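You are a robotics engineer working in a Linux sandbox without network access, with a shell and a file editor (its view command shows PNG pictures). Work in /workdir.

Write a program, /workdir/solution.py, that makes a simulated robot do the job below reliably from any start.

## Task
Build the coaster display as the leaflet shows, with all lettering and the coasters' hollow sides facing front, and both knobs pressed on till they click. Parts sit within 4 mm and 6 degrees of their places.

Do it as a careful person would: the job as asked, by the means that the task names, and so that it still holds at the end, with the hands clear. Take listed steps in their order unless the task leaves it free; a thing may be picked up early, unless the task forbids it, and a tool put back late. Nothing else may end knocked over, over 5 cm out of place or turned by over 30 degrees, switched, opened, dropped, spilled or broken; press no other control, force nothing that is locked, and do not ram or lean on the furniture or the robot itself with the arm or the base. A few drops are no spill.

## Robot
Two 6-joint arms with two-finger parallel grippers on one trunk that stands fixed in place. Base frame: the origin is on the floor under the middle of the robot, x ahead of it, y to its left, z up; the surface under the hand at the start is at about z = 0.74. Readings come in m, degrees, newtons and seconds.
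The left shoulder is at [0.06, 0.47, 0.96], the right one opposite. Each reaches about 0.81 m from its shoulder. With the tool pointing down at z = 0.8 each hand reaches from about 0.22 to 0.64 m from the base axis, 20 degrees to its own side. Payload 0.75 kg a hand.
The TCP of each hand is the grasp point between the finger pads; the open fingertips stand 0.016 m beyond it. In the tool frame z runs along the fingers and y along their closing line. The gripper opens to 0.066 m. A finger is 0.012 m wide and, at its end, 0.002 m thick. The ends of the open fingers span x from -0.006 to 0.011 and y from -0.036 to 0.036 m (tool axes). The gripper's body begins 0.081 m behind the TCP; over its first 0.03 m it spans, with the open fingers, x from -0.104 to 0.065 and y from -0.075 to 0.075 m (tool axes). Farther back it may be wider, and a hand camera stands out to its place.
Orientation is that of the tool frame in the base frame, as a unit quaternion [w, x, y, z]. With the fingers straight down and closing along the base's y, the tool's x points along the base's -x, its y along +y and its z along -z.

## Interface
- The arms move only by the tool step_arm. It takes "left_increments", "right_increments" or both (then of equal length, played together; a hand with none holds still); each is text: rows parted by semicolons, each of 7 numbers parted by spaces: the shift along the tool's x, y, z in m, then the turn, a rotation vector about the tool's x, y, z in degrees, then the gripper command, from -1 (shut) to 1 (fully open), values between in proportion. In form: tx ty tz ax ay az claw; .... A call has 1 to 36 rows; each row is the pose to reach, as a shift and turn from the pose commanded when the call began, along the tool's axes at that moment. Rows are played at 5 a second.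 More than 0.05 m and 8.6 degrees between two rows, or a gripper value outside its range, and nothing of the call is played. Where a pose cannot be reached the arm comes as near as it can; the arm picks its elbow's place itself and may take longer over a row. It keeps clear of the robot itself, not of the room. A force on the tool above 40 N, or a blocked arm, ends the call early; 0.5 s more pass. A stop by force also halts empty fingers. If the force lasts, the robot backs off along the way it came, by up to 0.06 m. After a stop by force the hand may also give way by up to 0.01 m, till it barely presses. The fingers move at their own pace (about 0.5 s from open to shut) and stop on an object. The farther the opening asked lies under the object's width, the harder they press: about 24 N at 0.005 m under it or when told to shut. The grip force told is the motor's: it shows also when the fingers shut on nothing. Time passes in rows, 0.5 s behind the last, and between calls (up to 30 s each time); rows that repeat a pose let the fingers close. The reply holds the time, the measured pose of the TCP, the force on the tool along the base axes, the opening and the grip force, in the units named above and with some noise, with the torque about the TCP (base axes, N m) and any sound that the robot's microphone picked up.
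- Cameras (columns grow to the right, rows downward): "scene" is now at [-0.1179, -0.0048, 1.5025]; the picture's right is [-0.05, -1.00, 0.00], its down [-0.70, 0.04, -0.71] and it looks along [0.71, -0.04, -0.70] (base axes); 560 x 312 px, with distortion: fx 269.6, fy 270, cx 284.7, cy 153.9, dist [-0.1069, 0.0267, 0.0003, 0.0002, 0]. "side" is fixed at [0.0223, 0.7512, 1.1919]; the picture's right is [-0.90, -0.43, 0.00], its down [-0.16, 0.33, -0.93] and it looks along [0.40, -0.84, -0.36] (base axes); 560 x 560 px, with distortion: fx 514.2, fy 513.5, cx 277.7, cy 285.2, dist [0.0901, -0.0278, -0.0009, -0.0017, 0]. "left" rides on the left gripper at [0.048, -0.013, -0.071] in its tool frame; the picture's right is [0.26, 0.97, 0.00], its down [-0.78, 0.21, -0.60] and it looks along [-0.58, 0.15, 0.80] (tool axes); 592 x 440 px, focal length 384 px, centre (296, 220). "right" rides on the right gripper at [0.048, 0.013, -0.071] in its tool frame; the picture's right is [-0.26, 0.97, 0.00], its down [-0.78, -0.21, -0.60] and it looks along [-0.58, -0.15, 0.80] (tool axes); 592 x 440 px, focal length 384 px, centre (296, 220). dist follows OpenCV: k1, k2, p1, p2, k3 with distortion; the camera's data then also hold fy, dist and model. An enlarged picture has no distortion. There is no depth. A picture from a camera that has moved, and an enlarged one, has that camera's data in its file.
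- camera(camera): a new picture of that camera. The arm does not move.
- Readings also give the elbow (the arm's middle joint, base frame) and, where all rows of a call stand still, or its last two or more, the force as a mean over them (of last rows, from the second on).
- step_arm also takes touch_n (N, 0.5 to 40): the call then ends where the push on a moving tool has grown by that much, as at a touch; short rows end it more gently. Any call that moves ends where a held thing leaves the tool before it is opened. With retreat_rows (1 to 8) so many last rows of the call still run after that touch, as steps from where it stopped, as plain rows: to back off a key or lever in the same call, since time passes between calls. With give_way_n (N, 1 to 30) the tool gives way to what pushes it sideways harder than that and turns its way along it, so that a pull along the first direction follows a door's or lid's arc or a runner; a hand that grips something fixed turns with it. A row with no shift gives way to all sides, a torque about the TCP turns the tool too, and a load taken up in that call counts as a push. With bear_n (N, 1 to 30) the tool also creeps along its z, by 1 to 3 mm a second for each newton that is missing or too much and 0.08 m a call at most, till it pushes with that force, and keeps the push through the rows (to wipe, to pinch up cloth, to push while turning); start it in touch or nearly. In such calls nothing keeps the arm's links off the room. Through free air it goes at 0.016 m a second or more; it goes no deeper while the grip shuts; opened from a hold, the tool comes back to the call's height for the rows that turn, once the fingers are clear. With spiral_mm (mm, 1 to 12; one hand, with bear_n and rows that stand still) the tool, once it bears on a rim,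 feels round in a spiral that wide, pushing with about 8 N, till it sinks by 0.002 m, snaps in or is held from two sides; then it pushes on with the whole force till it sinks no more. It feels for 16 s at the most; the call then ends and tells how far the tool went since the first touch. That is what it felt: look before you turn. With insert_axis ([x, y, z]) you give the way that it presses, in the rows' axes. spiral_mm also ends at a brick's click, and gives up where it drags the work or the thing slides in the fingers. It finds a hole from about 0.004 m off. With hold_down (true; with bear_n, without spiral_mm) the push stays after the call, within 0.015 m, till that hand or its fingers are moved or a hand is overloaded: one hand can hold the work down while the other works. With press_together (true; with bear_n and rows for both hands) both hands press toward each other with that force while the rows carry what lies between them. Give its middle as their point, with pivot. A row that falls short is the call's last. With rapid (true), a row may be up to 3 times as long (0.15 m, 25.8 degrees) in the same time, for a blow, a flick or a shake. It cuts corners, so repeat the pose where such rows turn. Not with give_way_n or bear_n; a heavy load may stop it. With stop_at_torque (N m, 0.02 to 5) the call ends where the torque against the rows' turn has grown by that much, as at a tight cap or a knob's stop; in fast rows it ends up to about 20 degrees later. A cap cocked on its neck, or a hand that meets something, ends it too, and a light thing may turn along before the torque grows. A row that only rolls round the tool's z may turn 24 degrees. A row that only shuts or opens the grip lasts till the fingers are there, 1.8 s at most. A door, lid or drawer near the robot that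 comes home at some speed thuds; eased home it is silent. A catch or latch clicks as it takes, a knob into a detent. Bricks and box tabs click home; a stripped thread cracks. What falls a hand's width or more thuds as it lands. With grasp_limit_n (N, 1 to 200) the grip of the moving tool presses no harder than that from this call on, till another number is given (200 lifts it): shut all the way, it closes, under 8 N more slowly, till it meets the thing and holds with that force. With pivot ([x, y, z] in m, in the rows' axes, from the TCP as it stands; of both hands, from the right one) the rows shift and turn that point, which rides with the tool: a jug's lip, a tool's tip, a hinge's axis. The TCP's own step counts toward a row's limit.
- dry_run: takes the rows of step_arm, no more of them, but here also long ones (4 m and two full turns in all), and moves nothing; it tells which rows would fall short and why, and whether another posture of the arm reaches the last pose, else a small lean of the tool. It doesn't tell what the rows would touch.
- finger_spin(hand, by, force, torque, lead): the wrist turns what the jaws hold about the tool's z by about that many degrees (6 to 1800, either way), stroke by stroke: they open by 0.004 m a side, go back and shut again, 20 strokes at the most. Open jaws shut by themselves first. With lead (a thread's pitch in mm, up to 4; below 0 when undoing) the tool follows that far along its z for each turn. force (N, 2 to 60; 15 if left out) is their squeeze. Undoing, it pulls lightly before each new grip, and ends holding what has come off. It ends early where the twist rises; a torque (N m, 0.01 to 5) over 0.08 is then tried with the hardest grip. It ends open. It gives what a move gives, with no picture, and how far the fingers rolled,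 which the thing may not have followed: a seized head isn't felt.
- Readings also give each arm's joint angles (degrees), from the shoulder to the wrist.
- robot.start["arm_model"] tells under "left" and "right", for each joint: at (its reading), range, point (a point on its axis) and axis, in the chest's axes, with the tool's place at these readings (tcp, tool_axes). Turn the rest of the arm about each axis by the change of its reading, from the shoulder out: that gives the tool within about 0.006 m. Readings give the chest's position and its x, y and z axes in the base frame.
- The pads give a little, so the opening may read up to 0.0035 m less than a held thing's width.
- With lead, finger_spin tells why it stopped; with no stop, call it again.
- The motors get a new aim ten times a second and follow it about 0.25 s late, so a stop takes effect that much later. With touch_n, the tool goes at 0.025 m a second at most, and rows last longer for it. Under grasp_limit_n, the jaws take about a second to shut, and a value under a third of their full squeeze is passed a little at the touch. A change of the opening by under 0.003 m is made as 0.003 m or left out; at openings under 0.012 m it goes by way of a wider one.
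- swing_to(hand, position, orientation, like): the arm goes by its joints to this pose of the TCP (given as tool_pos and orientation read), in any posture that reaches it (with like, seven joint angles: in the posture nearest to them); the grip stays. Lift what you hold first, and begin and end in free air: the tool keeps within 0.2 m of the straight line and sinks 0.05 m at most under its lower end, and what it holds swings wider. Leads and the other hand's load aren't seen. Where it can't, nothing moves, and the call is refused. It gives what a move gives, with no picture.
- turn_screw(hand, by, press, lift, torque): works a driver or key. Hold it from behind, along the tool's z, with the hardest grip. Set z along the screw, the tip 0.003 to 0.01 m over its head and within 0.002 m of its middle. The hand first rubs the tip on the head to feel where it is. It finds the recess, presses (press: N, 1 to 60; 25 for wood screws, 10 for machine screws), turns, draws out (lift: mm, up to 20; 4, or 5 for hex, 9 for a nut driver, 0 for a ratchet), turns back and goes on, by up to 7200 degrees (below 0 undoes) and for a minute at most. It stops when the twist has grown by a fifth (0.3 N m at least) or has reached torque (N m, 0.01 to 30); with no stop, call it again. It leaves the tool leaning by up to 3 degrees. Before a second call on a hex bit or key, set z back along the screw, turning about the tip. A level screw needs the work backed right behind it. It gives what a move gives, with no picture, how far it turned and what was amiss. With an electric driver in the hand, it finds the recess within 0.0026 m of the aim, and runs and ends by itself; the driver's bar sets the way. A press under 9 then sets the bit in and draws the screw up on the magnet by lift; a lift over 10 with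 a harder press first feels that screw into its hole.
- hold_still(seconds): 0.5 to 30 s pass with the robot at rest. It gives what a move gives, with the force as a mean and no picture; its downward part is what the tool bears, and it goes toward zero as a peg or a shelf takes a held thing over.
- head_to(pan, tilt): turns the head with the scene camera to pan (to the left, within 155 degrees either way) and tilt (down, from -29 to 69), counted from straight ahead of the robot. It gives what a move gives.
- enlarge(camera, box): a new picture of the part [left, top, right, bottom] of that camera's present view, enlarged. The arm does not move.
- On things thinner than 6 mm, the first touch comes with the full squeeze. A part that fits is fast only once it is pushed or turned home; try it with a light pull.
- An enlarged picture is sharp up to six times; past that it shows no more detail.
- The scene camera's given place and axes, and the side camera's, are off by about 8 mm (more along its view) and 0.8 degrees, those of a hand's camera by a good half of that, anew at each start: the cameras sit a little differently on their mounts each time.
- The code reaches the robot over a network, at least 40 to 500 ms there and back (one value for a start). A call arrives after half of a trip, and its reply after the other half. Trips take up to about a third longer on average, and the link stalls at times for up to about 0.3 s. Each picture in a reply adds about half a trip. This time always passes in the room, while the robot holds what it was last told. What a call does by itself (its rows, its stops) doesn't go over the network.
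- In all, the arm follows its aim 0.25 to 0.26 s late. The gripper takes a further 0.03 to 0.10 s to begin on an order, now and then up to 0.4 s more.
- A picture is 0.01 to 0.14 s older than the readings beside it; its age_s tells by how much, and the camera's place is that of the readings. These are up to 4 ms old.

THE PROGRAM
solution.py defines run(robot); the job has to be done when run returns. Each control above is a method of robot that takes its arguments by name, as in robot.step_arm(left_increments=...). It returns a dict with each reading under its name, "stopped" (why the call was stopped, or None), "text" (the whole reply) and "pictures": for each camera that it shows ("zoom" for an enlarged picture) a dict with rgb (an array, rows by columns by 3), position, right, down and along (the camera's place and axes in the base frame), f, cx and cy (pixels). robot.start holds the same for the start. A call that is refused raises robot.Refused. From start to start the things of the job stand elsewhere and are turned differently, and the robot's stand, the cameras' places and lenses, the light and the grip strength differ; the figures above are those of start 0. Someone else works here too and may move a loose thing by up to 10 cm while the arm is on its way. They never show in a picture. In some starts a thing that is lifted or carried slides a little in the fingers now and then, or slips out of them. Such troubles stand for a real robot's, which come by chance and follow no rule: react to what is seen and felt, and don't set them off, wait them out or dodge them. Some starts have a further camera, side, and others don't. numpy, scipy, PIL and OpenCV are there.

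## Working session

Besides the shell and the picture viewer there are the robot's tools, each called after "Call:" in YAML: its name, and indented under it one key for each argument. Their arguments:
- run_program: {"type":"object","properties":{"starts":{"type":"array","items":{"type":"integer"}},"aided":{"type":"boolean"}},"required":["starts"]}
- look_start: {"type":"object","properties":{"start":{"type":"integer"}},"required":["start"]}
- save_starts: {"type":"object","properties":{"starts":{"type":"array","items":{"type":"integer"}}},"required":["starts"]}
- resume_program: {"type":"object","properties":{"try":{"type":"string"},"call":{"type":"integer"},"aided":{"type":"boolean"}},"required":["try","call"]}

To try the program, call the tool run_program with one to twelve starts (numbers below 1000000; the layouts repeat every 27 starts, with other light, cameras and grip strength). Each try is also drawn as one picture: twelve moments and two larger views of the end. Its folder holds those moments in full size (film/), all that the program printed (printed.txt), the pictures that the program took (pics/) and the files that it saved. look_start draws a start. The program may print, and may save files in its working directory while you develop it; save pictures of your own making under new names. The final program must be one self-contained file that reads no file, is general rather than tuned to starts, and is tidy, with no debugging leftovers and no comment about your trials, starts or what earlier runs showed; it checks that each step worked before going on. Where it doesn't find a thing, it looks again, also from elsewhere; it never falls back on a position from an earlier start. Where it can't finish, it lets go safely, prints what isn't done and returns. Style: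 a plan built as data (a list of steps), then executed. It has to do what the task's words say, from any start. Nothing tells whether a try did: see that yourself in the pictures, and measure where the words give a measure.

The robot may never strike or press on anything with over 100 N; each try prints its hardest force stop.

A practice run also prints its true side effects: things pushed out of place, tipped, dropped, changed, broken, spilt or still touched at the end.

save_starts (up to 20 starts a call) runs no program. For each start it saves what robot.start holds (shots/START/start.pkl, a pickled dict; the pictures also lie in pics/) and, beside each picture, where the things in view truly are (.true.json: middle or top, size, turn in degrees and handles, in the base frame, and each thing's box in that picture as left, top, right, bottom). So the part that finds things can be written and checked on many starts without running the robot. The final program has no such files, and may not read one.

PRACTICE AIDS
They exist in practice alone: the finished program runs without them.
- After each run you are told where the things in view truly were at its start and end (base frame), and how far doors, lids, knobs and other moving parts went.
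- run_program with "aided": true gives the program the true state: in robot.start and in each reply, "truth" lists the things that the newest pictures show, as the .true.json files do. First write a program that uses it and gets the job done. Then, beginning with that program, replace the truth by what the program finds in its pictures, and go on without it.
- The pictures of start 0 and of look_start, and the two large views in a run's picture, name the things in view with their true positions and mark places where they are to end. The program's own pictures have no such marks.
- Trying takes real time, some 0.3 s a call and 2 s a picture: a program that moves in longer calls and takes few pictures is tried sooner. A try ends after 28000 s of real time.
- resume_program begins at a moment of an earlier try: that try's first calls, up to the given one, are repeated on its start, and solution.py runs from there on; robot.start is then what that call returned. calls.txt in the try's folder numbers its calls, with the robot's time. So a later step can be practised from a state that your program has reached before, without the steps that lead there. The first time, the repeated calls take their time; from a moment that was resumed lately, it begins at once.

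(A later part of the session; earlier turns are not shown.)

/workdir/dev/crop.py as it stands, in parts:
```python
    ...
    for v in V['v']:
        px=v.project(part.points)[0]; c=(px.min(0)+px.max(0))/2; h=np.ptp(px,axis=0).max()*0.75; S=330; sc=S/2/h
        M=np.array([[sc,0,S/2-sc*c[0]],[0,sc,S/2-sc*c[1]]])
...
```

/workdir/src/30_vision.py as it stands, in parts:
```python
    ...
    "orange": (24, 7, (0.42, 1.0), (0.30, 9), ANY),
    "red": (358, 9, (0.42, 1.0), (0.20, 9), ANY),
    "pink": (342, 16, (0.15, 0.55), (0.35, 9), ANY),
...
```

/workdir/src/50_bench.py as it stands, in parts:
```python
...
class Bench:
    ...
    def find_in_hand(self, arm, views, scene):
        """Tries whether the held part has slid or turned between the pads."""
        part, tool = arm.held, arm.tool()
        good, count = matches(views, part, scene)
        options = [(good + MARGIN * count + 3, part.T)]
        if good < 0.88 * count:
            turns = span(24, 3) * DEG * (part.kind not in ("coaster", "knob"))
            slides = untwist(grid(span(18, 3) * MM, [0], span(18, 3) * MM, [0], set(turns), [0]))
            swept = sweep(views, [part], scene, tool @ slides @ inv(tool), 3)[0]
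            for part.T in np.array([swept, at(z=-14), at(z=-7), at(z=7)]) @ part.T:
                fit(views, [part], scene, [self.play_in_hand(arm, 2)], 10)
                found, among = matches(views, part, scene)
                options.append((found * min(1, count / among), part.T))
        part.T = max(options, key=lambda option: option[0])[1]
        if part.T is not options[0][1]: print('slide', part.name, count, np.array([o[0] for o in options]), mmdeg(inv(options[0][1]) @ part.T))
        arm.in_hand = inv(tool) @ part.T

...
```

```bash
cd /workdir; sed -i 's/px=v.project(part.points)\[0\]; c=/px=v.project(part.points)[0].clip(0,v.size); c=/' dev/crop.py; python dev/crop.py 021_start7 42 43 020_start0 42 43 29 30 31 32  020_start1 29 020_start3 26 31 32
```

```text
42 black tile 0.59 [-0.05  1.8  -1.02 -0.15  0.25 -0.23]
slide black tile 20 [16.64 20.    0.55 19.05 19.  ] [ 0.06  4.68  2.79  6.09 -0.01  0.03]
43 black tile 1.00 [-0.    5.7   2.59  6.62 -0.02 -0.28]
42 black tile 0.94 [-0.62  0.51 -0.64  0.16  0.47  0.31]
slide black tile 19 [14.52 15.    0.03  8.64  9.  ] [  0.02  -7.97   4.1  -11.23   0.04  -0.19]
43 black tile 1.00 [ -0.02  -8.52   3.25 -11.88  -0.48  -0.55]
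slide post 2 165 [82.95 91.12 53.85 52.82 61.39] [ 0.03 -0.37  8.16 -3.11  4.46  0.09]
29 post 2 0.56 [ 2.22 -0.89  9.1  -3.64  3.04 -0.05]
30 post 2 0.58 [-0.6  -0.28 -1.25  1.07  2.78  0.  ]
31 post 2 0.57 [-0.   -0.37 -0.39 -0.93  0.82 -0.05]
32 post 2 0.51 [-9.69 -2.66 -1.13 -1.85  4.92  0.02]
slide post 2 191 [89.64 90.42 69.81 69.85 59.54] [-1.17 -0.77  6.77 -1.28  1.84  0.06]
29 post 2 0.49 [ 0.78 -1.3   5.87 -4.89  0.97 -0.03]
26 post 1 0.79 [-1.75 -1.77 -6.12 -0.38  0.67 -0.04]
slide post 2 183 [ 97.46 108.18  77.08  73.01  76.52] [-0.65 -0.67 -4.45 -2.2   3.45  0.26]
31 post 2 0.59 [ 1.95 -2.53 -3.91 -4.22  2.03 -0.07]
slide post 2 193 [128.52 168.98 100.56  96.57 108.55] [-0.1   0.    0.2  -2.19  2.68  0.05]
32 post 2 0.88 [ 0.6   0.36 -0.09 -2.13  3.45  0.25]
```

View /workdir/dev/a.png

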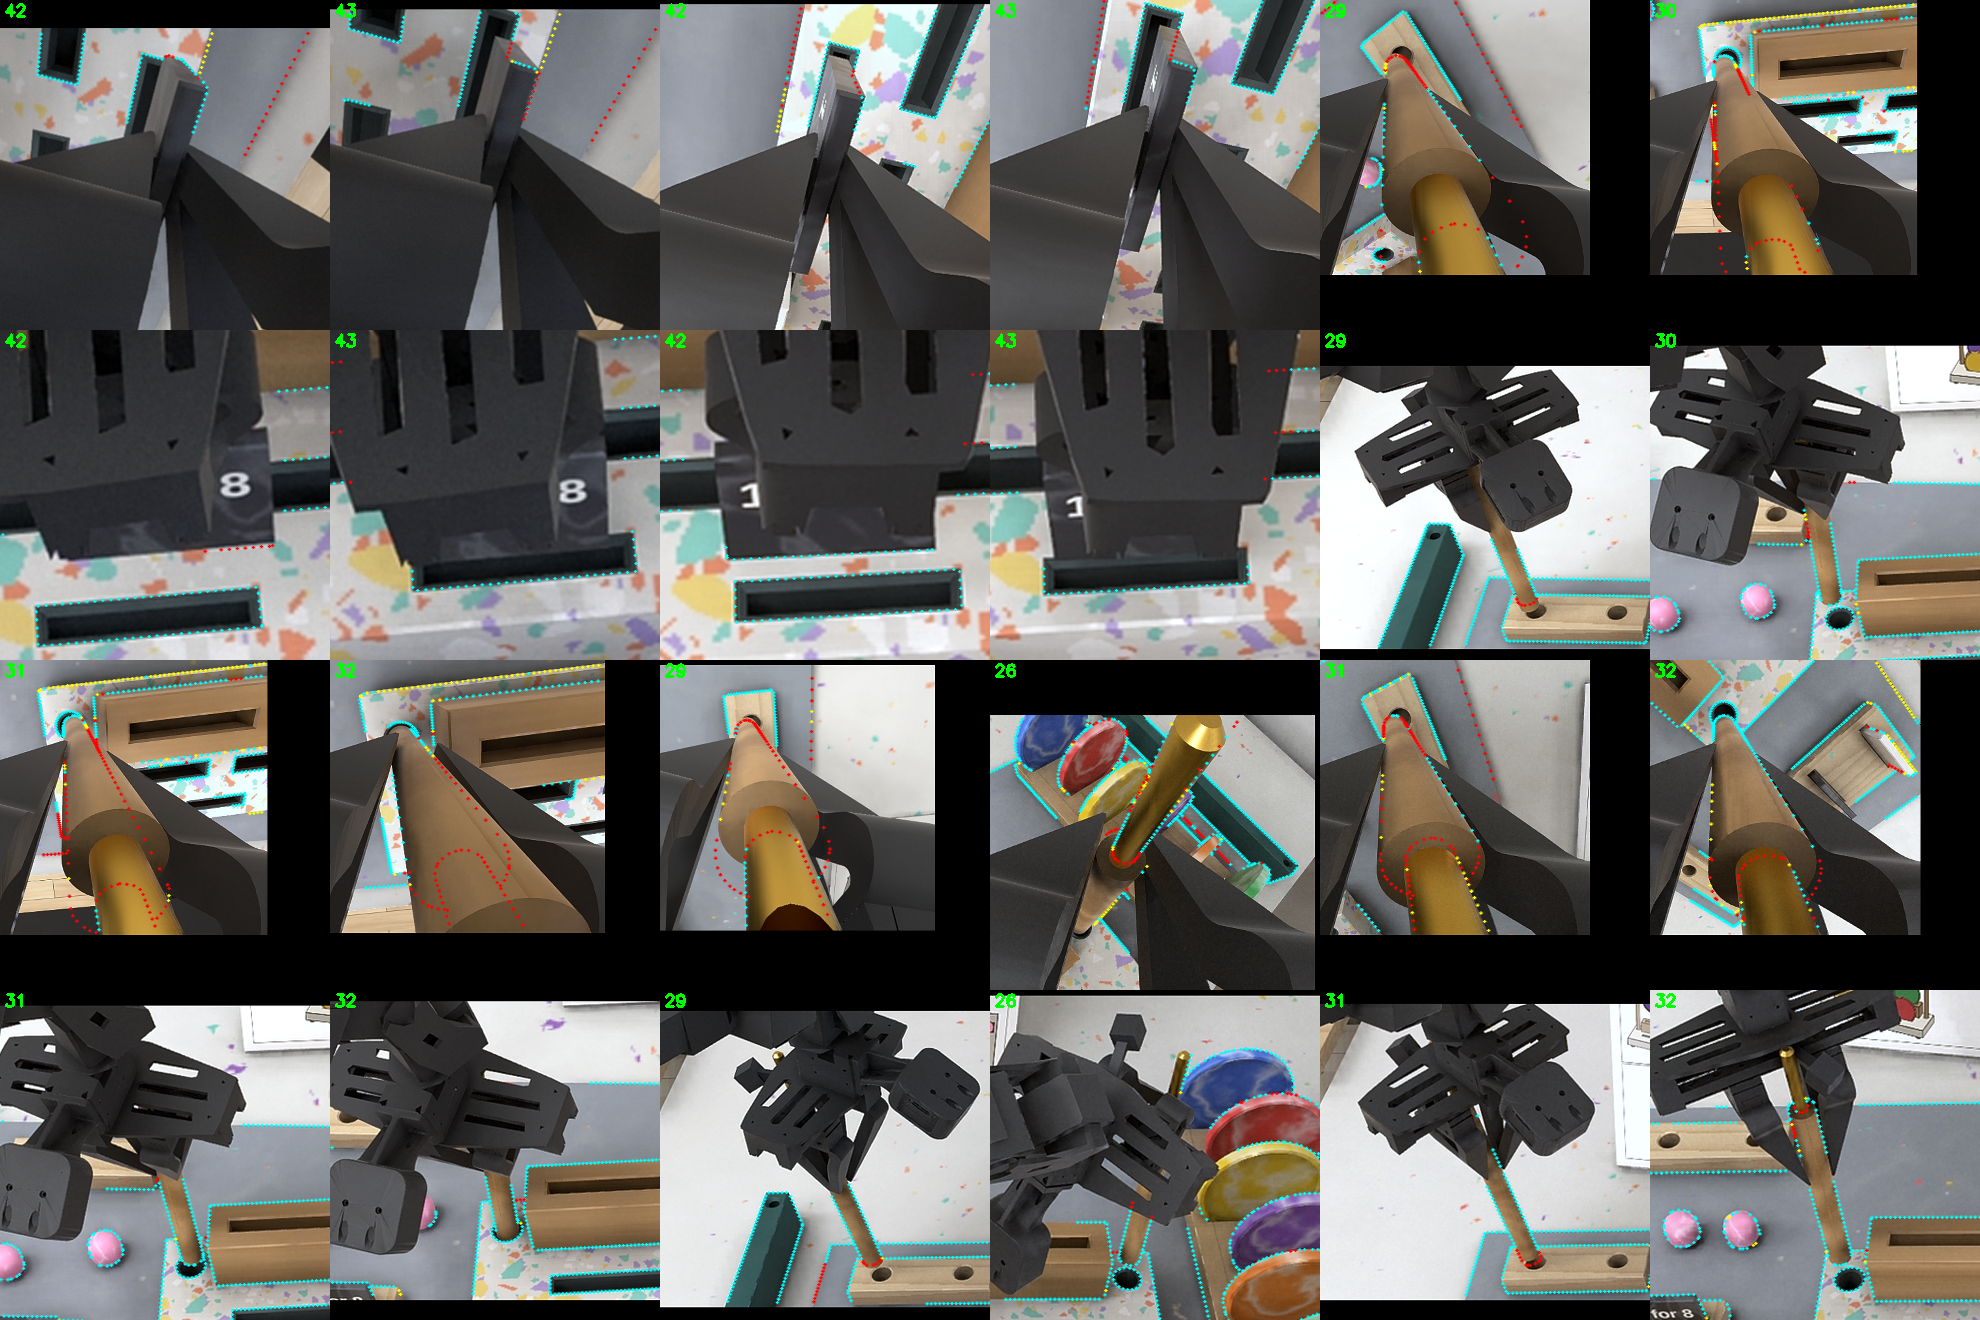

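```bash
cd /workdir; sed -i 's/good + MARGIN \* count + 3/good + MARGIN * count + 12/' src/50_bench.py; sed -i 's/"red": (358, 9, (0.42, 1.0)/"red": (358, 9, (0.28, 1.0)/' src/30_vision.py; MARGIN=.06 python dev/bench.py $(cat dev/all.txt)
```

```text
riser    n=72 agree med 0.97 p10 0.94 slides 0 mean [ 0.52  0.18 -0.15] sd [0.76 0.34 0.43] max [1.59 0.79 0.76]
sign     n=68 agree med 0.95 p10 0.87 slides 0 mean [1.23 0.59 0.32] sd [0.91 0.74 0.38] max [2.58 2.16 1.2 ]
post     n=68 agree med 0.90 p10 0.74 slides 2 mean [0.81 0.14 0.61] sd [1.29 0.49 3.18] max [ 5.26  1.23 14.35]
tile     n=70 agree med 0.83 p10 0.63 slides 0 mean [ 0.62 -0.29 -0.13] sd [1.02 0.53 0.75] max [2.25 1.38 3.1 ]
coaster  n=204 agree med 0.91 p10 0.73 slides 0 mean [ 0.96 -0.05  0.07] sd [0.85 0.46 0.47] max [2.72 1.44 1.91]
knob     n=148 agree med 0.94 p10 0.54 slides 0 mean [ 1.   -0.16 -1.45] sd [1.25 2.16 9.01] max [ 6.82 13.19 57.81]
021_start26 24 post 1 0.74 err [ 0.7  0.3 12.6]  [ 0.7  0.3 -1.4  0.3 -1.1 -0. ]
021_start26 25 post 1 0.74 err [ 0.5  0.3 11.7]  [ 0.3  0.2 -0.6  0.1 -0.3 -0. ]
020_start0 29 post 2 0.56 err None SLIDE [ 2.3 -0.9  9.6 -3.5  3.  -0.1]
020_start0 32 post 2 0.42 err [  5.3   0.6 -14.3]  [-11.   -4.7   0.5  -2.6   4.9   0.1]
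020_start0 101 knob 1 0.00 err [  3.8 -12.9 -55.2]  [ 0.1 -0.1 -0.   0.   0.   0. ]
020_start1 96 knob 1 0.90 err [ 3.3  0.6 -0.5]  [-0.7  1.2 -0.9 -0.  -0.  -0. ]
020_start1 97 knob 1 0.93 err [3.3 1.3 0.4]  [-0.1  0.2 -0.3 -0.2 -0.1 -0. ]
020_start1 99 knob 1 0.96 err [3.4 1.  0.4]  [ 0.1 -0.   0.3 -0.4 -0.   0. ]
020_start1 100 knob 1 0.00 err [  6.6 -13.2 -57.8]  [ 0.2  0.1  0.   0.1 -0.2 -0. ]
020_start3 26 post 1 0.79 err [1.7 1.  3.9]  [-1.6 -1.  -4.7 -0.3  0.6  0. ]
020_start3 31 post 2 0.59 err None SLIDE [ 2.7 -3.2 -3.6 -4.1  2.  -0.1]
020_start3 101 knob 1 0.89 err [3.4 0.3 0. ]  [-0.4  0.2 -0.5  0.1 -0.1 -0. ]
020_start3 105 knob 1 0.00 err [  6.8 -12.7 -55.4]  [-0.  -0.1 -0.   0.1 -0.  -0. ]
```

```bash
cd /workdir; ls; wc -l src/*.py; cat dev/build.sh; cat src/10_geometry.py src/20_kit.py
```

```text
dev
pics
runs
shots
solution.py
src
start0
  193 src/10_geometry.py
  113 src/20_kit.py
  260 src/30_vision.py
  306 src/40_arm.py
  303 src/50_bench.py
  151 src/60_paths.py
  110 src/70_choice.py
  268 src/80_skills.py
  167 src/90_plan.py
 1871 total
#!/bin/bash
cd /workdir
cat src/*.py > solution.py
for f in "$@"; do cat dev/$f.py >> solution.py; done
python -m py_compile solution.py && wc -l solution.py; rm -rf __pycache__
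"""Builds the coaster display with two soft arms, a head camera and two hand cameras.

The program keeps a model of the bench: each thing is a few convex solids with a
pose.  Poses are found, and kept up to date, by fitting the solids' outlines to
the pictures.  The same fit calibrates the head camera and the arms.  Grasps and
paths are chosen in the model.  PLAN, at the end of the file, lists the steps.
"""
import itertools
from dataclasses import dataclass

import cv2
import numpy as np
from scipy.ndimage import gaussian_filter1d
from scipy.optimize import least_squares
from scipy.spatial import ConvexHull
from scipy.spatial.transform import Rotation

MM = 0.001
DEG = np.pi / 180
X, Y, Z = np.eye(3)
inv = np.linalg.inv


class Failed(Exception):
    """A step, or one try at it, did not work."""


# ---------------------------------------------------------------------------
# Poses and solids
# ---------------------------------------------------------------------------

def norm(v, **options):
    return np.linalg.norm(v, axis=-1, **options)


def unit(v):
    return v / (norm(v, keepdims=True) + 1e-12)


def pose(shift=(0, 0, 0), turn=(0, 0, 0)):
    """4x4 poses from shifts and rotation vectors, which may be arrays of them."""
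    shift, turn = np.broadcast_arrays(np.array(shift, float), np.array(turn, float))
    T = np.zeros(shift.shape[:-1] + (4, 4))
    matrices = Rotation.from_rotvec(turn.reshape(-1, 3).copy()).as_matrix()
    T[..., :3, :3] = matrices.reshape(shift.shape + (3,))
    T[..., :3, 3] = shift
    T[..., 3, 3] = 1
    return T


def at(x=0.0, y=0.0, z=0.0, yaw=0.0):
    """An upright pose, from millimetres and degrees."""
    return pose(np.array([x, y, z]) * MM, Z * yaw * DEG)


def twist(T):
    """The shift and the rotation vector of poses, as six numbers each."""
    turn = Rotation.from_matrix(T[..., :3, :3].reshape(-1, 3, 3)).as_rotvec()
    return np.concatenate([T[..., :3, 3], turn.reshape(T.shape[:-2] + (3,))], -1)


def untwist(t):
    return pose(t[..., :3], t[..., 3:])


def carry(T, points):
    """Points moved by a pose, or by each of several poses."""
    return points @ np.swapaxes(T[..., :3, :3], -1, -2) + T[..., None, :3, 3]


def shifted(T, by):
    return pose(by) @ T


def between(A, B, shares):
    """Poses on the straight way from A to B."""
    return A @ untwist(np.multiply.outer(shares, twist(inv(A) @ B)))


def heading(T):
    return np.arctan2(T[1, 0] - T[0, 1], T[0, 0] + T[1, 1])


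def grid(*axes):
    return np.array(list(itertools.product(*axes)), float)


def span(limit, step):
    """Values from -limit to limit, zero among them."""
    count = int(limit / step + 1e-6)
    return np.arange(-count, count + 1) * step


def block(xs, ys, zs, bevel=0.0):
    """Corners of a box with bevelled edges; all solids are given in millimetres."""
    corners = grid(xs, ys, zs)
    inward = np.sign(corners.mean(0) - corners) * bevel
    return np.unique(np.vstack([corners + inward * (1 - axis) for axis in (X, Y, Z)]), axis=0)


def ring(radius, z, x=0.0, y=0.0, sides=20):
    angle = np.arange(sides) * 2 * np.pi / sides
    radius = radius * 3 / (2 + np.cos(np.pi / sides))
    return np.column_stack([x + radius * np.cos(angle), y + radius * np.sin(angle), 0 * angle + z])


def lathe(profile, **options):
    return np.vstack([ring(radius, z, **options) for radius, z in profile])


def patch(x, y, depth, width, z):
    corners = np.array([[-1, -1, 0], [1, -1, 0], [1, 1, 0], [-1, 1, 0]])
    return corners * [depth / 2, width / 2, 0] + [x, y, z]


class Shape:
    """Convex solids and flat marks on them, each with the name of its paint."""

    def __init__(self, solids, marks=()):
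        self.solids, self.marks = ([points * MM for _, points in some] for some in (solids, marks))
        self.points, self.hulls, edges = np.vstack(self.solids), [], []
        for paint, points in solids:
            points = points * MM
            hull = ConvexHull(points)
            middle = (points.min(0) + points.max(0)) / 2
            planes = np.unique(hull.equations.round(6), axis=0)
            self.hulls.append((planes, middle, norm(points - middle).max()))
            normals = hull.equations[:, :3]
            for face, corners in enumerate(hull.simplices):
                for corner, other in enumerate(hull.neighbors[face]):
                    if paint and other > face and normals[face] @ normals[other] < 0.99999:
                        a, b = points[np.delete(corners, corner)]
                        edges.append((a, b, normals[face], normals[other],
                                      unit(normals[face] + normals[other]), paint, False))
        for paint, points in marks:
            normal = unit(np.cross(points[1] - points[0], points[2] - points[1]))
            for a, b in zip(points * MM, np.roll(points, -1, 0) * MM):
                edges.append((a, b, normal, normal, unit(np.cross(b - a, normal)), paint, True))
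        if edges:
            self.a, self.b, self.face, self.other, self.out, self.paint, self.mark = map(
                np.array, zip(*edges))
        self.middle = (self.points.min(0) + self.points.max(0)) / 2
        self.radius = norm(self.points - self.middle).max()


@dataclass(eq=False)
class Body:
    """A thing in the model; base is the body that it rests on."""
    shape: Shape
    T: np.ndarray
    name: str = ""
    kind: str = ""
    base: "Body" = None

    @property
    def middle(self):
        return carry(self.T, self.shape.middle[None])[0]

    @property
    def points(self):
        return carry(self.T, self.shape.points)


def hidden(eye, points, bodies):
    """Which of the points the bodies hide from the eye."""
    covered = np.zeros(len(points), bool)
    for body in bodies:
        back = inv(body.T)
        origin = carry(back, eye[None])[0]
        rays = carry(back, points) - origin
        lengths = (rays * rays).sum(1)
        for planes, middle, radius in body.shape.hulls:
            nearest = origin + np.clip(rays @ (middle - origin) / lengths, 0, 1)[:, None] * rays
            near = np.flatnonzero((norm(nearest - middle) < radius) & ~covered)
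            if len(near):
                slope = rays[near] @ planes[:, :3].T + 1e-15
                cut = -(planes[:, :3] @ origin + planes[:, 3] + 0.4 * MM) / slope
                enter = np.where(slope < 0, cut, 0).max(1, initial=0)
                covered[near] = enter < np.where(slope > 0, cut, 1).min(1, initial=1)
    return covered


def clearance(points, radii, bodies, enough=0.04):
    """Least gap between the bodies and each row of balls (points: rows x balls x 3)."""
    gap = np.full(points.shape[:2], enough)
    for body in bodies:
        rows, balls = np.nonzero(norm(points - body.middle) < body.shape.radius + radii + enough)
        if len(rows):
            local = carry(inv(body.T), points[rows, balls])
            for planes, _, _ in body.shape.hulls:
                distance = (local @ planes[:, :3].T + planes[:, 3]).max(1) - radii[balls]
                gap[rows, balls] = np.minimum(gap[rows, balls], distance)
    return gap.min(1)


# ---------------------------------------------------------------------------
# The kit.  Each part's x axis points away from its front, its z axis up.
# ---------------------------------------------------------------------------

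TABLE_TOP = 0.740
BOARD_THICKNESS, BOARD_DEPTH = 9, 340
COLOURS = ("purple", "blue", "green", "yellow", "orange", "red")
SIDES = {"left": 1, "right": -1}


def coaster_shape(colour):
    disc = lathe([(49, -5), (50, -3.8), (50, 3.8), (49, 5)], sides=40)
    return Shape([(colour, disc[:, [2, 0, 1]])])


def tile_shape(colour):
    return Shape([(colour, block((-3, 3), (-25, 25), (0, 42), 0.8))])


BOARD = Shape(
    [(None, block((-170, 170), (-400, 400), (-BOARD_THICKNESS, 0))),
     ("wood", block((-150, 150), (-375.5, -255), (0, 17), 0.8)),
     ("wood", block((95, 135), (245, 365), (0, 17), 0.8)),
     ("wood", block((-145, -45), (269.5, 340.5), (0, 17), 0.8))],
    [("grey", patch(0, 0, 339, 799, 0))])
PLINTH = Shape(
    [("stone", block((-65, 65), (-200, 200), (-32, 0), 0.8))]
    + [("brass", lathe([(4, 0), (4, 12), (2, 14)], x=38, y=y, sides=12)) for y in (53, -53)],
    [("hole", ring(10.8, 0, 38, y)) for y in (180, -180)]
    + [("hole", patch(-11, y, 15.7, 84, 0)) for y in (106, 0, -106)]
    + [("hole", patch(-47, y, 11.8, 56, 0)) for y in (53, -53)])
RISER = Shape([("wood", block((-20, 20), (-160, 160), (0, 45), 0.9))])
SIGN = Shape([("teal", block((-10, 10), (-194, 194), (0, 40), 0.8))])
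POST = Shape([("wood", lathe([(7.9, 0), (7.9, 154)])),
              ("brass", lathe([(3.9, 154), (3.9, 202), (2, 204)], sides=12))])
KNOB = Shape([("pink", lathe([(7.6, 0), (12.2, 5.3), (12.5, 16.2), (11, 21.1), (8.2, 24.6), (3.6, 27)]))])

PLINTH_HEIGHT, FEET = 42, 42        # its feet bear that far before and behind its middle
COASTER_RACK = [at(-135 + 54 * n, -304.5 if n % 2 else -320.3, 50.6) for n in range(6)]
TILE_RACK = [at(x, 305, 4) for x in (-65, -125)]
POST_STAND = [at(115, y, 0.5) for y in (270, 340)]

# Where the leaflet puts each part, seen from the middle of the plinth's top.
SEATS = {
    "riser": at(38, 0, 0),
    "post 1": at(38, -180, -22),
    "post 2": at(38, 180, -22),
    "black tile": at(-47, 53, -12),
    "white tile": at(-47, -53, -12),
    "purple coaster": at(38, 106, 77),
    "blue coaster": at(38, 0, 77),
    "green coaster": at(38, -106, 77),
    "yellow coaster": at(-11, 106, 32),
    "orange coaster": at(-11, 0, 32),
    "red coaster": at(-11, -106, 32),
    "sign": at(38, 0, 132),
    "knob 1": at(38, -180, 172),
    "knob 2": at(38, 180, 172),
}

FINGERS_DOWN = pose(turn=np.pi * unit(X + Y))


def grasps(points, tilts):
    """Tool poses on a part that close along its x, tilted about it, either way round."""
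    return np.array([at(*point) @ pose(turn=X * tilt * DEG) @ FINGERS_DOWN @ at(yaw=roll)
                     for point in points for tilt in tilts for roll in (0, 180)])


def spins(axis, step):
    return pose(turn=np.outer(np.arange(0, 360, step) * DEG, axis))


@dataclass
class Kind:
    """How parts of one kind are handled; lengths in millimetres."""
    width: float            # between the fingers
    grasps: np.ndarray
    turns: np.ndarray       # the turns that leave the part looking the same
    sink: float             # how far it goes down from first touch to its seat
    slack: float = 9        # between each open finger and the part
    axis: np.ndarray = 0.0  # about which it is round
    shallow: float = 0.0    # the cost of each millimetre by which a grasp is higher than the first

    @property
    def holds(self):
        return self.turns[None] @ self.grasps[:, None]

    @property
    def gap(self):
        return (self.width + 2 * self.slack) * MM


# A coaster is held by its rim on one side and by its back on the other, so it leans in the pads.
COASTER_GRASPS = at(z=41) @ pose(turn=-Y * 4 * DEG) @ grasps([(0, 0, 0)], [0])
POST_GRASPS = np.vstack([grasps([(0, 0, 140)], range(0, 101, 10)),
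                         grasps([(0, 0, 100), (0, 0, 120)], range(60, 101, 10))])
KINDS = {
    "riser": Kind(40, grasps([(0, 0, 38), (0, 0, 49)], span(35, 5)), spins(Z, 180), 14, 5, shallow=0.1),
    "sign": Kind(20, grasps([(0, 0, 34), (0, 0, 44)], span(35, 5)), spins(Z, 360), 50, 5, shallow=0.1),
    "post": Kind(16, POST_GRASPS, spins(Z, 10), 22, axis=Z),
    "tile": Kind(6, grasps([(0, 0, 42)], span(45, 5)), spins(Z, 360), 12),
    "coaster": Kind(10, COASTER_GRASPS, spins(X, 5), 18, 7, axis=X),
    "knob": Kind(25, grasps([(0, 0, 14)], range(0, 51, 10)) @ at(z=-8), spins(Z, 15), 10, axis=Z),
}
# The plinth is held by a pin, or by the wall between a coaster slot and its front.
HANDLES = [
    Kind(8, at(z=9) @ grasps([(0, 0, 0)], range(0, 61, 10)) @ at(z=-12),
         np.vstack([at(38, y) @ spins(Z, 10) for y in (53, -53)]), 0),
    Kind(48, grasps([(-41, y, 8) for y in (120, -120)], span(45, 5)), spins(Z, 360), 0, 3),
]
```

```bash
cd /workdir; cat src/30_vision.py
```

```text
# ---------------------------------------------------------------------------
# Vision: outlines of the solids, fitted to pictures
# ---------------------------------------------------------------------------

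# Paint: its hue and how far that strays (degrees), then the ranges of its saturation,
# of its brightness, and of its brightness against that of its surroundings.
ANY = (0.0, 9.0)
PAINTS = {
    "purple": (275, 22, (0.22, 1.0), (0.15, 9), ANY),
    "blue": (220, 18, (0.30, 1.0), (0.15, 9), ANY),
    "green": (132, 20, (0.22, 1.0), (0.25, 9), ANY),
    "yellow": (53, 10, (0.22, 1.0), (0.30, 9), ANY),
    "orange": (24, 7, (0.42, 1.0), (0.30, 9), ANY),
    "red": (358, 9, (0.28, 1.0), (0.20, 9), ANY),
    "pink": (342, 16, (0.15, 0.55), (0.35, 9), ANY),
    "teal": (170, 18, (0.30, 1.0), (0.08, 0.7), ANY),
    "wood": (33, 9, (0.25, 0.80), (0.20, 9), ANY),
    "brass": (43, 10, (0.45, 1.0), (0.15, 9), ANY),
    "grey": (0, 180, (0.0, 0.22), (0.28, 0.8), (0, 1.05)),
    "stone": (0, 180, (0.0, 0.55), (0.55, 9), (0.98, 9)),
    "white": (0, 180, (0.0, 0.16), (0.60, 9), (1.0, 9)),
    "black": (0, 180, (0.0, 0.40), (0.0, 0.45), (0, 0.88)),
    "hole": (0, 180, (0.0, 1.0), (0.0, 0.55), (0, 0.75)),
}


def within(value, low, high, soft):
    return np.clip(1 + np.minimum(value - low, high - value) / soft, 0, 1)


def white_of(rgb):
    """The colour of white in a picture that shows mostly table, board and walls."""
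    pixels = cv2.blur(rgb.astype("f4"), (5, 5))[::3, ::3].reshape(-1, 3) + 1
    level = pixels.mean(1)
    bright = pixels[level > np.percentile(level, 55)]
    return np.median(bright / bright.mean(1, keepdims=True), 0) * np.percentile(level, 80)


def stated_pose(picture):
    u, _, v = np.linalg.svd(np.column_stack([picture[k] for k in ("right", "down", "along")]))
    T = pose(picture["position"])
    T[:3, :3] = u @ v
    return T


class View:
    """An undistorted picture and the pose T of its camera."""

    def __init__(self, picture, T, white):
        self.T = T
        self.image = (picture["rgb"] / white).astype("f4")
        self.focal = picture["f"]
        self.centre = np.array([picture["cx"], picture["cy"]]) - 0.5
        self.size = np.array(self.image.shape[1::-1])
        self.hsv = cv2.cvtColor(cv2.GaussianBlur(self.image, (0, 0), 0.8), cv2.COLOR_RGB2HSV)
        self.relative = self.hsv[..., 2] / (cv2.blur(self.hsv[..., 2], (31, 31)) + 0.01)
        self.likenesses, self.blind = {}, {}
        self.q = self.covariance = None

    def project(self, points):
        local = (points - self.T[:3, 3]) @ self.T[:3, :3]
        depth = np.maximum(local[..., 2], 1e-3)
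        return self.focal * local[..., :2] / depth[..., None] + self.centre, depth

    def shows(self, points):
        pixels, depth = self.project(points)
        return (depth > 0.02) & (pixels > 3).all(-1) & (pixels < self.size - 4).all(-1)

    def likeness(self, paint):
        """How much each pixel looks like the paint, from 0 to 1."""
        if paint not in self.likenesses:
            hue, stray, saturation, brightness, relative = PAINTS[paint]
            off = (self.hsv[..., 0] - hue + 180) % 360 - 180
            self.likenesses[paint] = (
                within(off, -stray, stray, stray * 0.7)
                * within(self.hsv[..., 1], *saturation, 0.1)
                * within(self.hsv[..., 2], *brightness, 0.1)
                * within(self.relative, *relative, 0.1)).astype("f4")
        return self.likenesses[paint]

    def blot(self, paint, points):
        """Makes the view blind to a paint within the outline of some points, where it would mislead."""
        outline = cv2.convexHull(self.project(points)[0].round().astype(np.int32))
        blind = self.blind.setdefault(paint, np.zeros(self.image.shape[:2], "f4"))
        cv2.fillConvexPoly(blind, outline, 1)
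        cv2.polylines(blind, [outline], True, 1, 5)
        self.likeness(paint)[blind > 0] = 0


def read_at(image, pixels):
    """Values at a table of pixel places; zero outside the picture."""
    return cv2.remap(image, pixels.astype("f4"), None, cv2.INTER_LINEAR)


class Outline:
    """Points along those edges of a body that a view should show."""

    def __init__(self, view, body, scene=(), gap=5):
        self.view, self.body = view, body
        shape, eye = body.shape, view.T[:3, 3]
        sight = carry(inv(body.T), eye[None]) - (shape.a + shape.b) / 2
        facing, other = ((unit(sight) * face).sum(1) for face in (shape.face, shape.other))
        edges = np.flatnonzero(((facing > 0) != (other > 0)) | (shape.mark & (facing > 0.2)))
        along = (shape.b - shape.a)[edges]
        length = norm(np.cross(along, unit(sight[edges]))) / np.maximum(norm(sight[edges]), 0.1)
        ends = np.cumsum(np.minimum(length * view.focal / gap, 200))
        marks = np.arange(0.5, ends[-1])
        index = np.searchsorted(ends, marks)
        starts = np.r_[0, ends[:-1]][index]
        share = (marks - starts) / (ends[index] - starts)
        points = shape.a[edges[index]] + share[:, None] * along[index]
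        seen = view.shows(carry(body.T, points))
        seen[seen] = ~hidden(eye, carry(body.T, points[seen]), {body, *scene})
        if seen.any() and shape.paint[0] in view.blind:
            seen &= read_at(view.blind[shape.paint[0]], view.project(carry(body.T, points))[0][None])[0] == 0
        self.share_seen = seen.mean() if len(seen) else 0.0
        self.points, index = points[seen], index[seen]
        self.paint = shape.paint[edges[index]]
        pixels = self.pixels(body.T)
        tangent = self.pixels(body.T, unit(along[index]) * 1e-4) - pixels
        outward = self.pixels(body.T, shape.out[edges[index]] * 1e-4) - pixels
        normal = unit(tangent[:, ::-1] * [1, -1])
        self.normals = normal * np.sign((normal * outward).sum(1, keepdims=True))

    def __len__(self):
        return len(self.points)

    def pixels(self, T, offset=0.0):
        return self.view.project(carry(T, self.points + offset))[0]

    def likeness(self, pixels):
        """How like its own paint each point is, at a table of places (rows x points)."""
        values = np.zeros(pixels.shape[:2], "f4")
        for paint in set(self.paint):
            mine = self.paint == paint
            values[:, mine] = read_at(self.view.likeness(paint), pixels[:, mine])
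        return values

    def contrast(self, poses, width):
        """For each pose of the body, the sum of paint inside less paint outside the outline."""
        sums = []
        for first in range(0, len(poses), 2000):
            pixels = self.pixels(poses[first:first + 2000])
            inside = self.likeness(pixels - width * self.normals)
            sums.append((inside * (1 - 0.8 * self.likeness(pixels + width * self.normals))).sum(1))
        return np.concatenate(sums)

    def edges(self, reach):
        """Offset (px) of the likeliest edge along each normal, and a weight for it."""
        view, normals = self.view, self.normals
        steps = span(reach + 5, 0.5)
        pixels = self.pixels(self.body.T) + steps[:, None, None] * normals
        colours = sum(read_at(view.image, pixels + side * normals[:, ::-1] * [1, -1])
                      for side in (-1.2, 0, 1.2)) / 3
        slope = norm(gaussian_filter1d(colours, 1.6, axis=0, order=1))
        paint = self.likeness(pixels)
        inside = np.maximum(np.roll(paint, 4, 0), np.roll(paint, 7, 0))
        outside = np.minimum(np.roll(paint, -4, 0), np.roll(paint, -7, 0))
        before, after = np.roll(slope, 1, 0), np.roll(slope, -1, 0)
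        weight = ((slope > before) & (slope >= after)) * np.clip(slope / 0.03 - 0.2, 0, 1)
        weight *= inside * (1 - 0.8 * outside) * (abs(steps) <= reach)[:, None]
        nearness = np.exp(-(steps / reach) ** 2)[:, None]
        best = (weight * nearness * slope ** 0.3).argmax(0), np.arange(len(self))
        curve = np.minimum(before[best] - 2 * slope[best] + after[best], -1e-9)
        fine = np.clip(0.25 * (before[best] - after[best]) / curve, -0.5, 0.5)
        return steps[best[0]] + fine, weight[best]

    def gradient(self):
        """The points in the world, and how a shift of each moves it along its normal (px/m)."""
        world = carry(self.body.T, self.points)
        local = carry(inv(self.view.T), world)
        sideways = (self.normals * local[:, :2]).sum(1) / local[:, 2]
        gradient = np.column_stack([self.normals, -sideways]) * self.view.focal / local[:, 2:]
        return world, gradient @ self.view.T[:3, :3].T


def outlines(views, bodies, scene, gap=5):
    found = (Outline(view, body, scene, gap) for view in views for body in bodies)
    return [outline for outline in found if len(outline) >= 4]


class Free:
    """An unknown motion that some views and bodies share, with its spread (mm, degrees)."""

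    def __init__(self, members, frame, shift, turn):
        self.members, self.frame = list(members), frame.copy()
        self.spread = np.r_[np.ones(3) * shift * MM, np.ones(3) * turn * DEG] + 1e-7
        self.moved = np.zeros(6)

    def move(self, step):
        motion = self.frame @ untwist(step) @ inv(self.frame)
        for member in self.members:
            member.T = motion @ member.T
        self.moved += step

    def columns(self, world, gradient):
        axes = self.frame[:3, :3]
        return np.hstack([gradient @ axes, np.cross(world - self.frame[:3, 3], gradient) @ axes])


def fit(views, bodies, scene, frees, reach=8):
    """Moves the frees till the bodies' outlines lie on the edges in the views.

    Returns the covariance of the frees' motions.
    """
    prior = np.concatenate([free.spread for free in frees]) ** -2.0
    for turn, reach in enumerate(np.geomspace(reach, 2.5, 6)):
        if turn % 3 == 0:
            lines = outlines(views, bodies, scene)
        rows, offsets, weights = [np.zeros((0, len(prior)))], [[]], [[]]
        for line in lines:
            world, gradient = line.gradient()
            offset, weight = line.edges(reach * max(1, np.median(norm(gradient)) * MM / 3))
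            rows.append(np.hstack([
                free.columns(world, gradient)
                * ((line.body in free.members) - (line.view in free.members)) for free in frees]))
            noise = 0.5 ** 2 + (0.3 * MM * norm(gradient)) ** 2
            offsets.append(offset)
            weights.append(weight / noise * min(1, 30 / len(line)))
        J, offset, weight = np.vstack(rows), np.concatenate(offsets), np.concatenate(weights)
        pull = prior * np.concatenate([free.moved for free in frees])
        step = np.zeros(len(prior))
        for softness in (1.0, 0.5, 0.3, 0.3):
            trust = weight / (1 + ((offset - J @ step) / (softness * reach)) ** 2) ** 2
            information = J.T @ (J * trust[:, None]) + np.diag(prior)
            step = np.linalg.solve(information, J.T @ (trust * offset) - pull)
        for free, part in zip(frees, step.reshape(-1, 6)):
            free.move(part)
    return inv(information)


def matches(views, body, scene):
    """How many points of a body's visible outline lie on edges of its paint, and how many there are."""
    good = count = 0
    for line in outlines(views, [body], scene, 3):
        slack = 1.0 + 0.7 * MM * norm(line.gradient()[1])
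        offset, weight = line.edges(slack.max() + 1)
        good += (np.minimum(2 * weight, 1) * (abs(offset) < slack)).sum()
        count += len(line)
    return good, max(count, 8)


def agreement(views, body, scene):
    good, count = matches(views, body, scene)
    return good / count


def sweep(views, bodies, scene, motions, width=2.0):
    """The best of some motions (in the world) for bodies that move together, and its score."""
    lines = outlines(views, bodies, scene, 6)
    score = sum(line.contrast(motions @ line.body.T, width) for line in lines) + np.zeros(len(motions))
    return motions[score.argmax()], score.max() / max(8, sum(map(len, lines)))


def flat_motions(centre, reach, step, turn=0.0, turn_step=1.0):
    """Level shifts (mm) and turns (degrees) about a point."""
    table = grid(span(reach[0], step), span(reach[1], step), span(turn, turn_step))
    return pose(centre + table * [MM, MM, 0], table * Z * DEG) @ pose(-centre)
```

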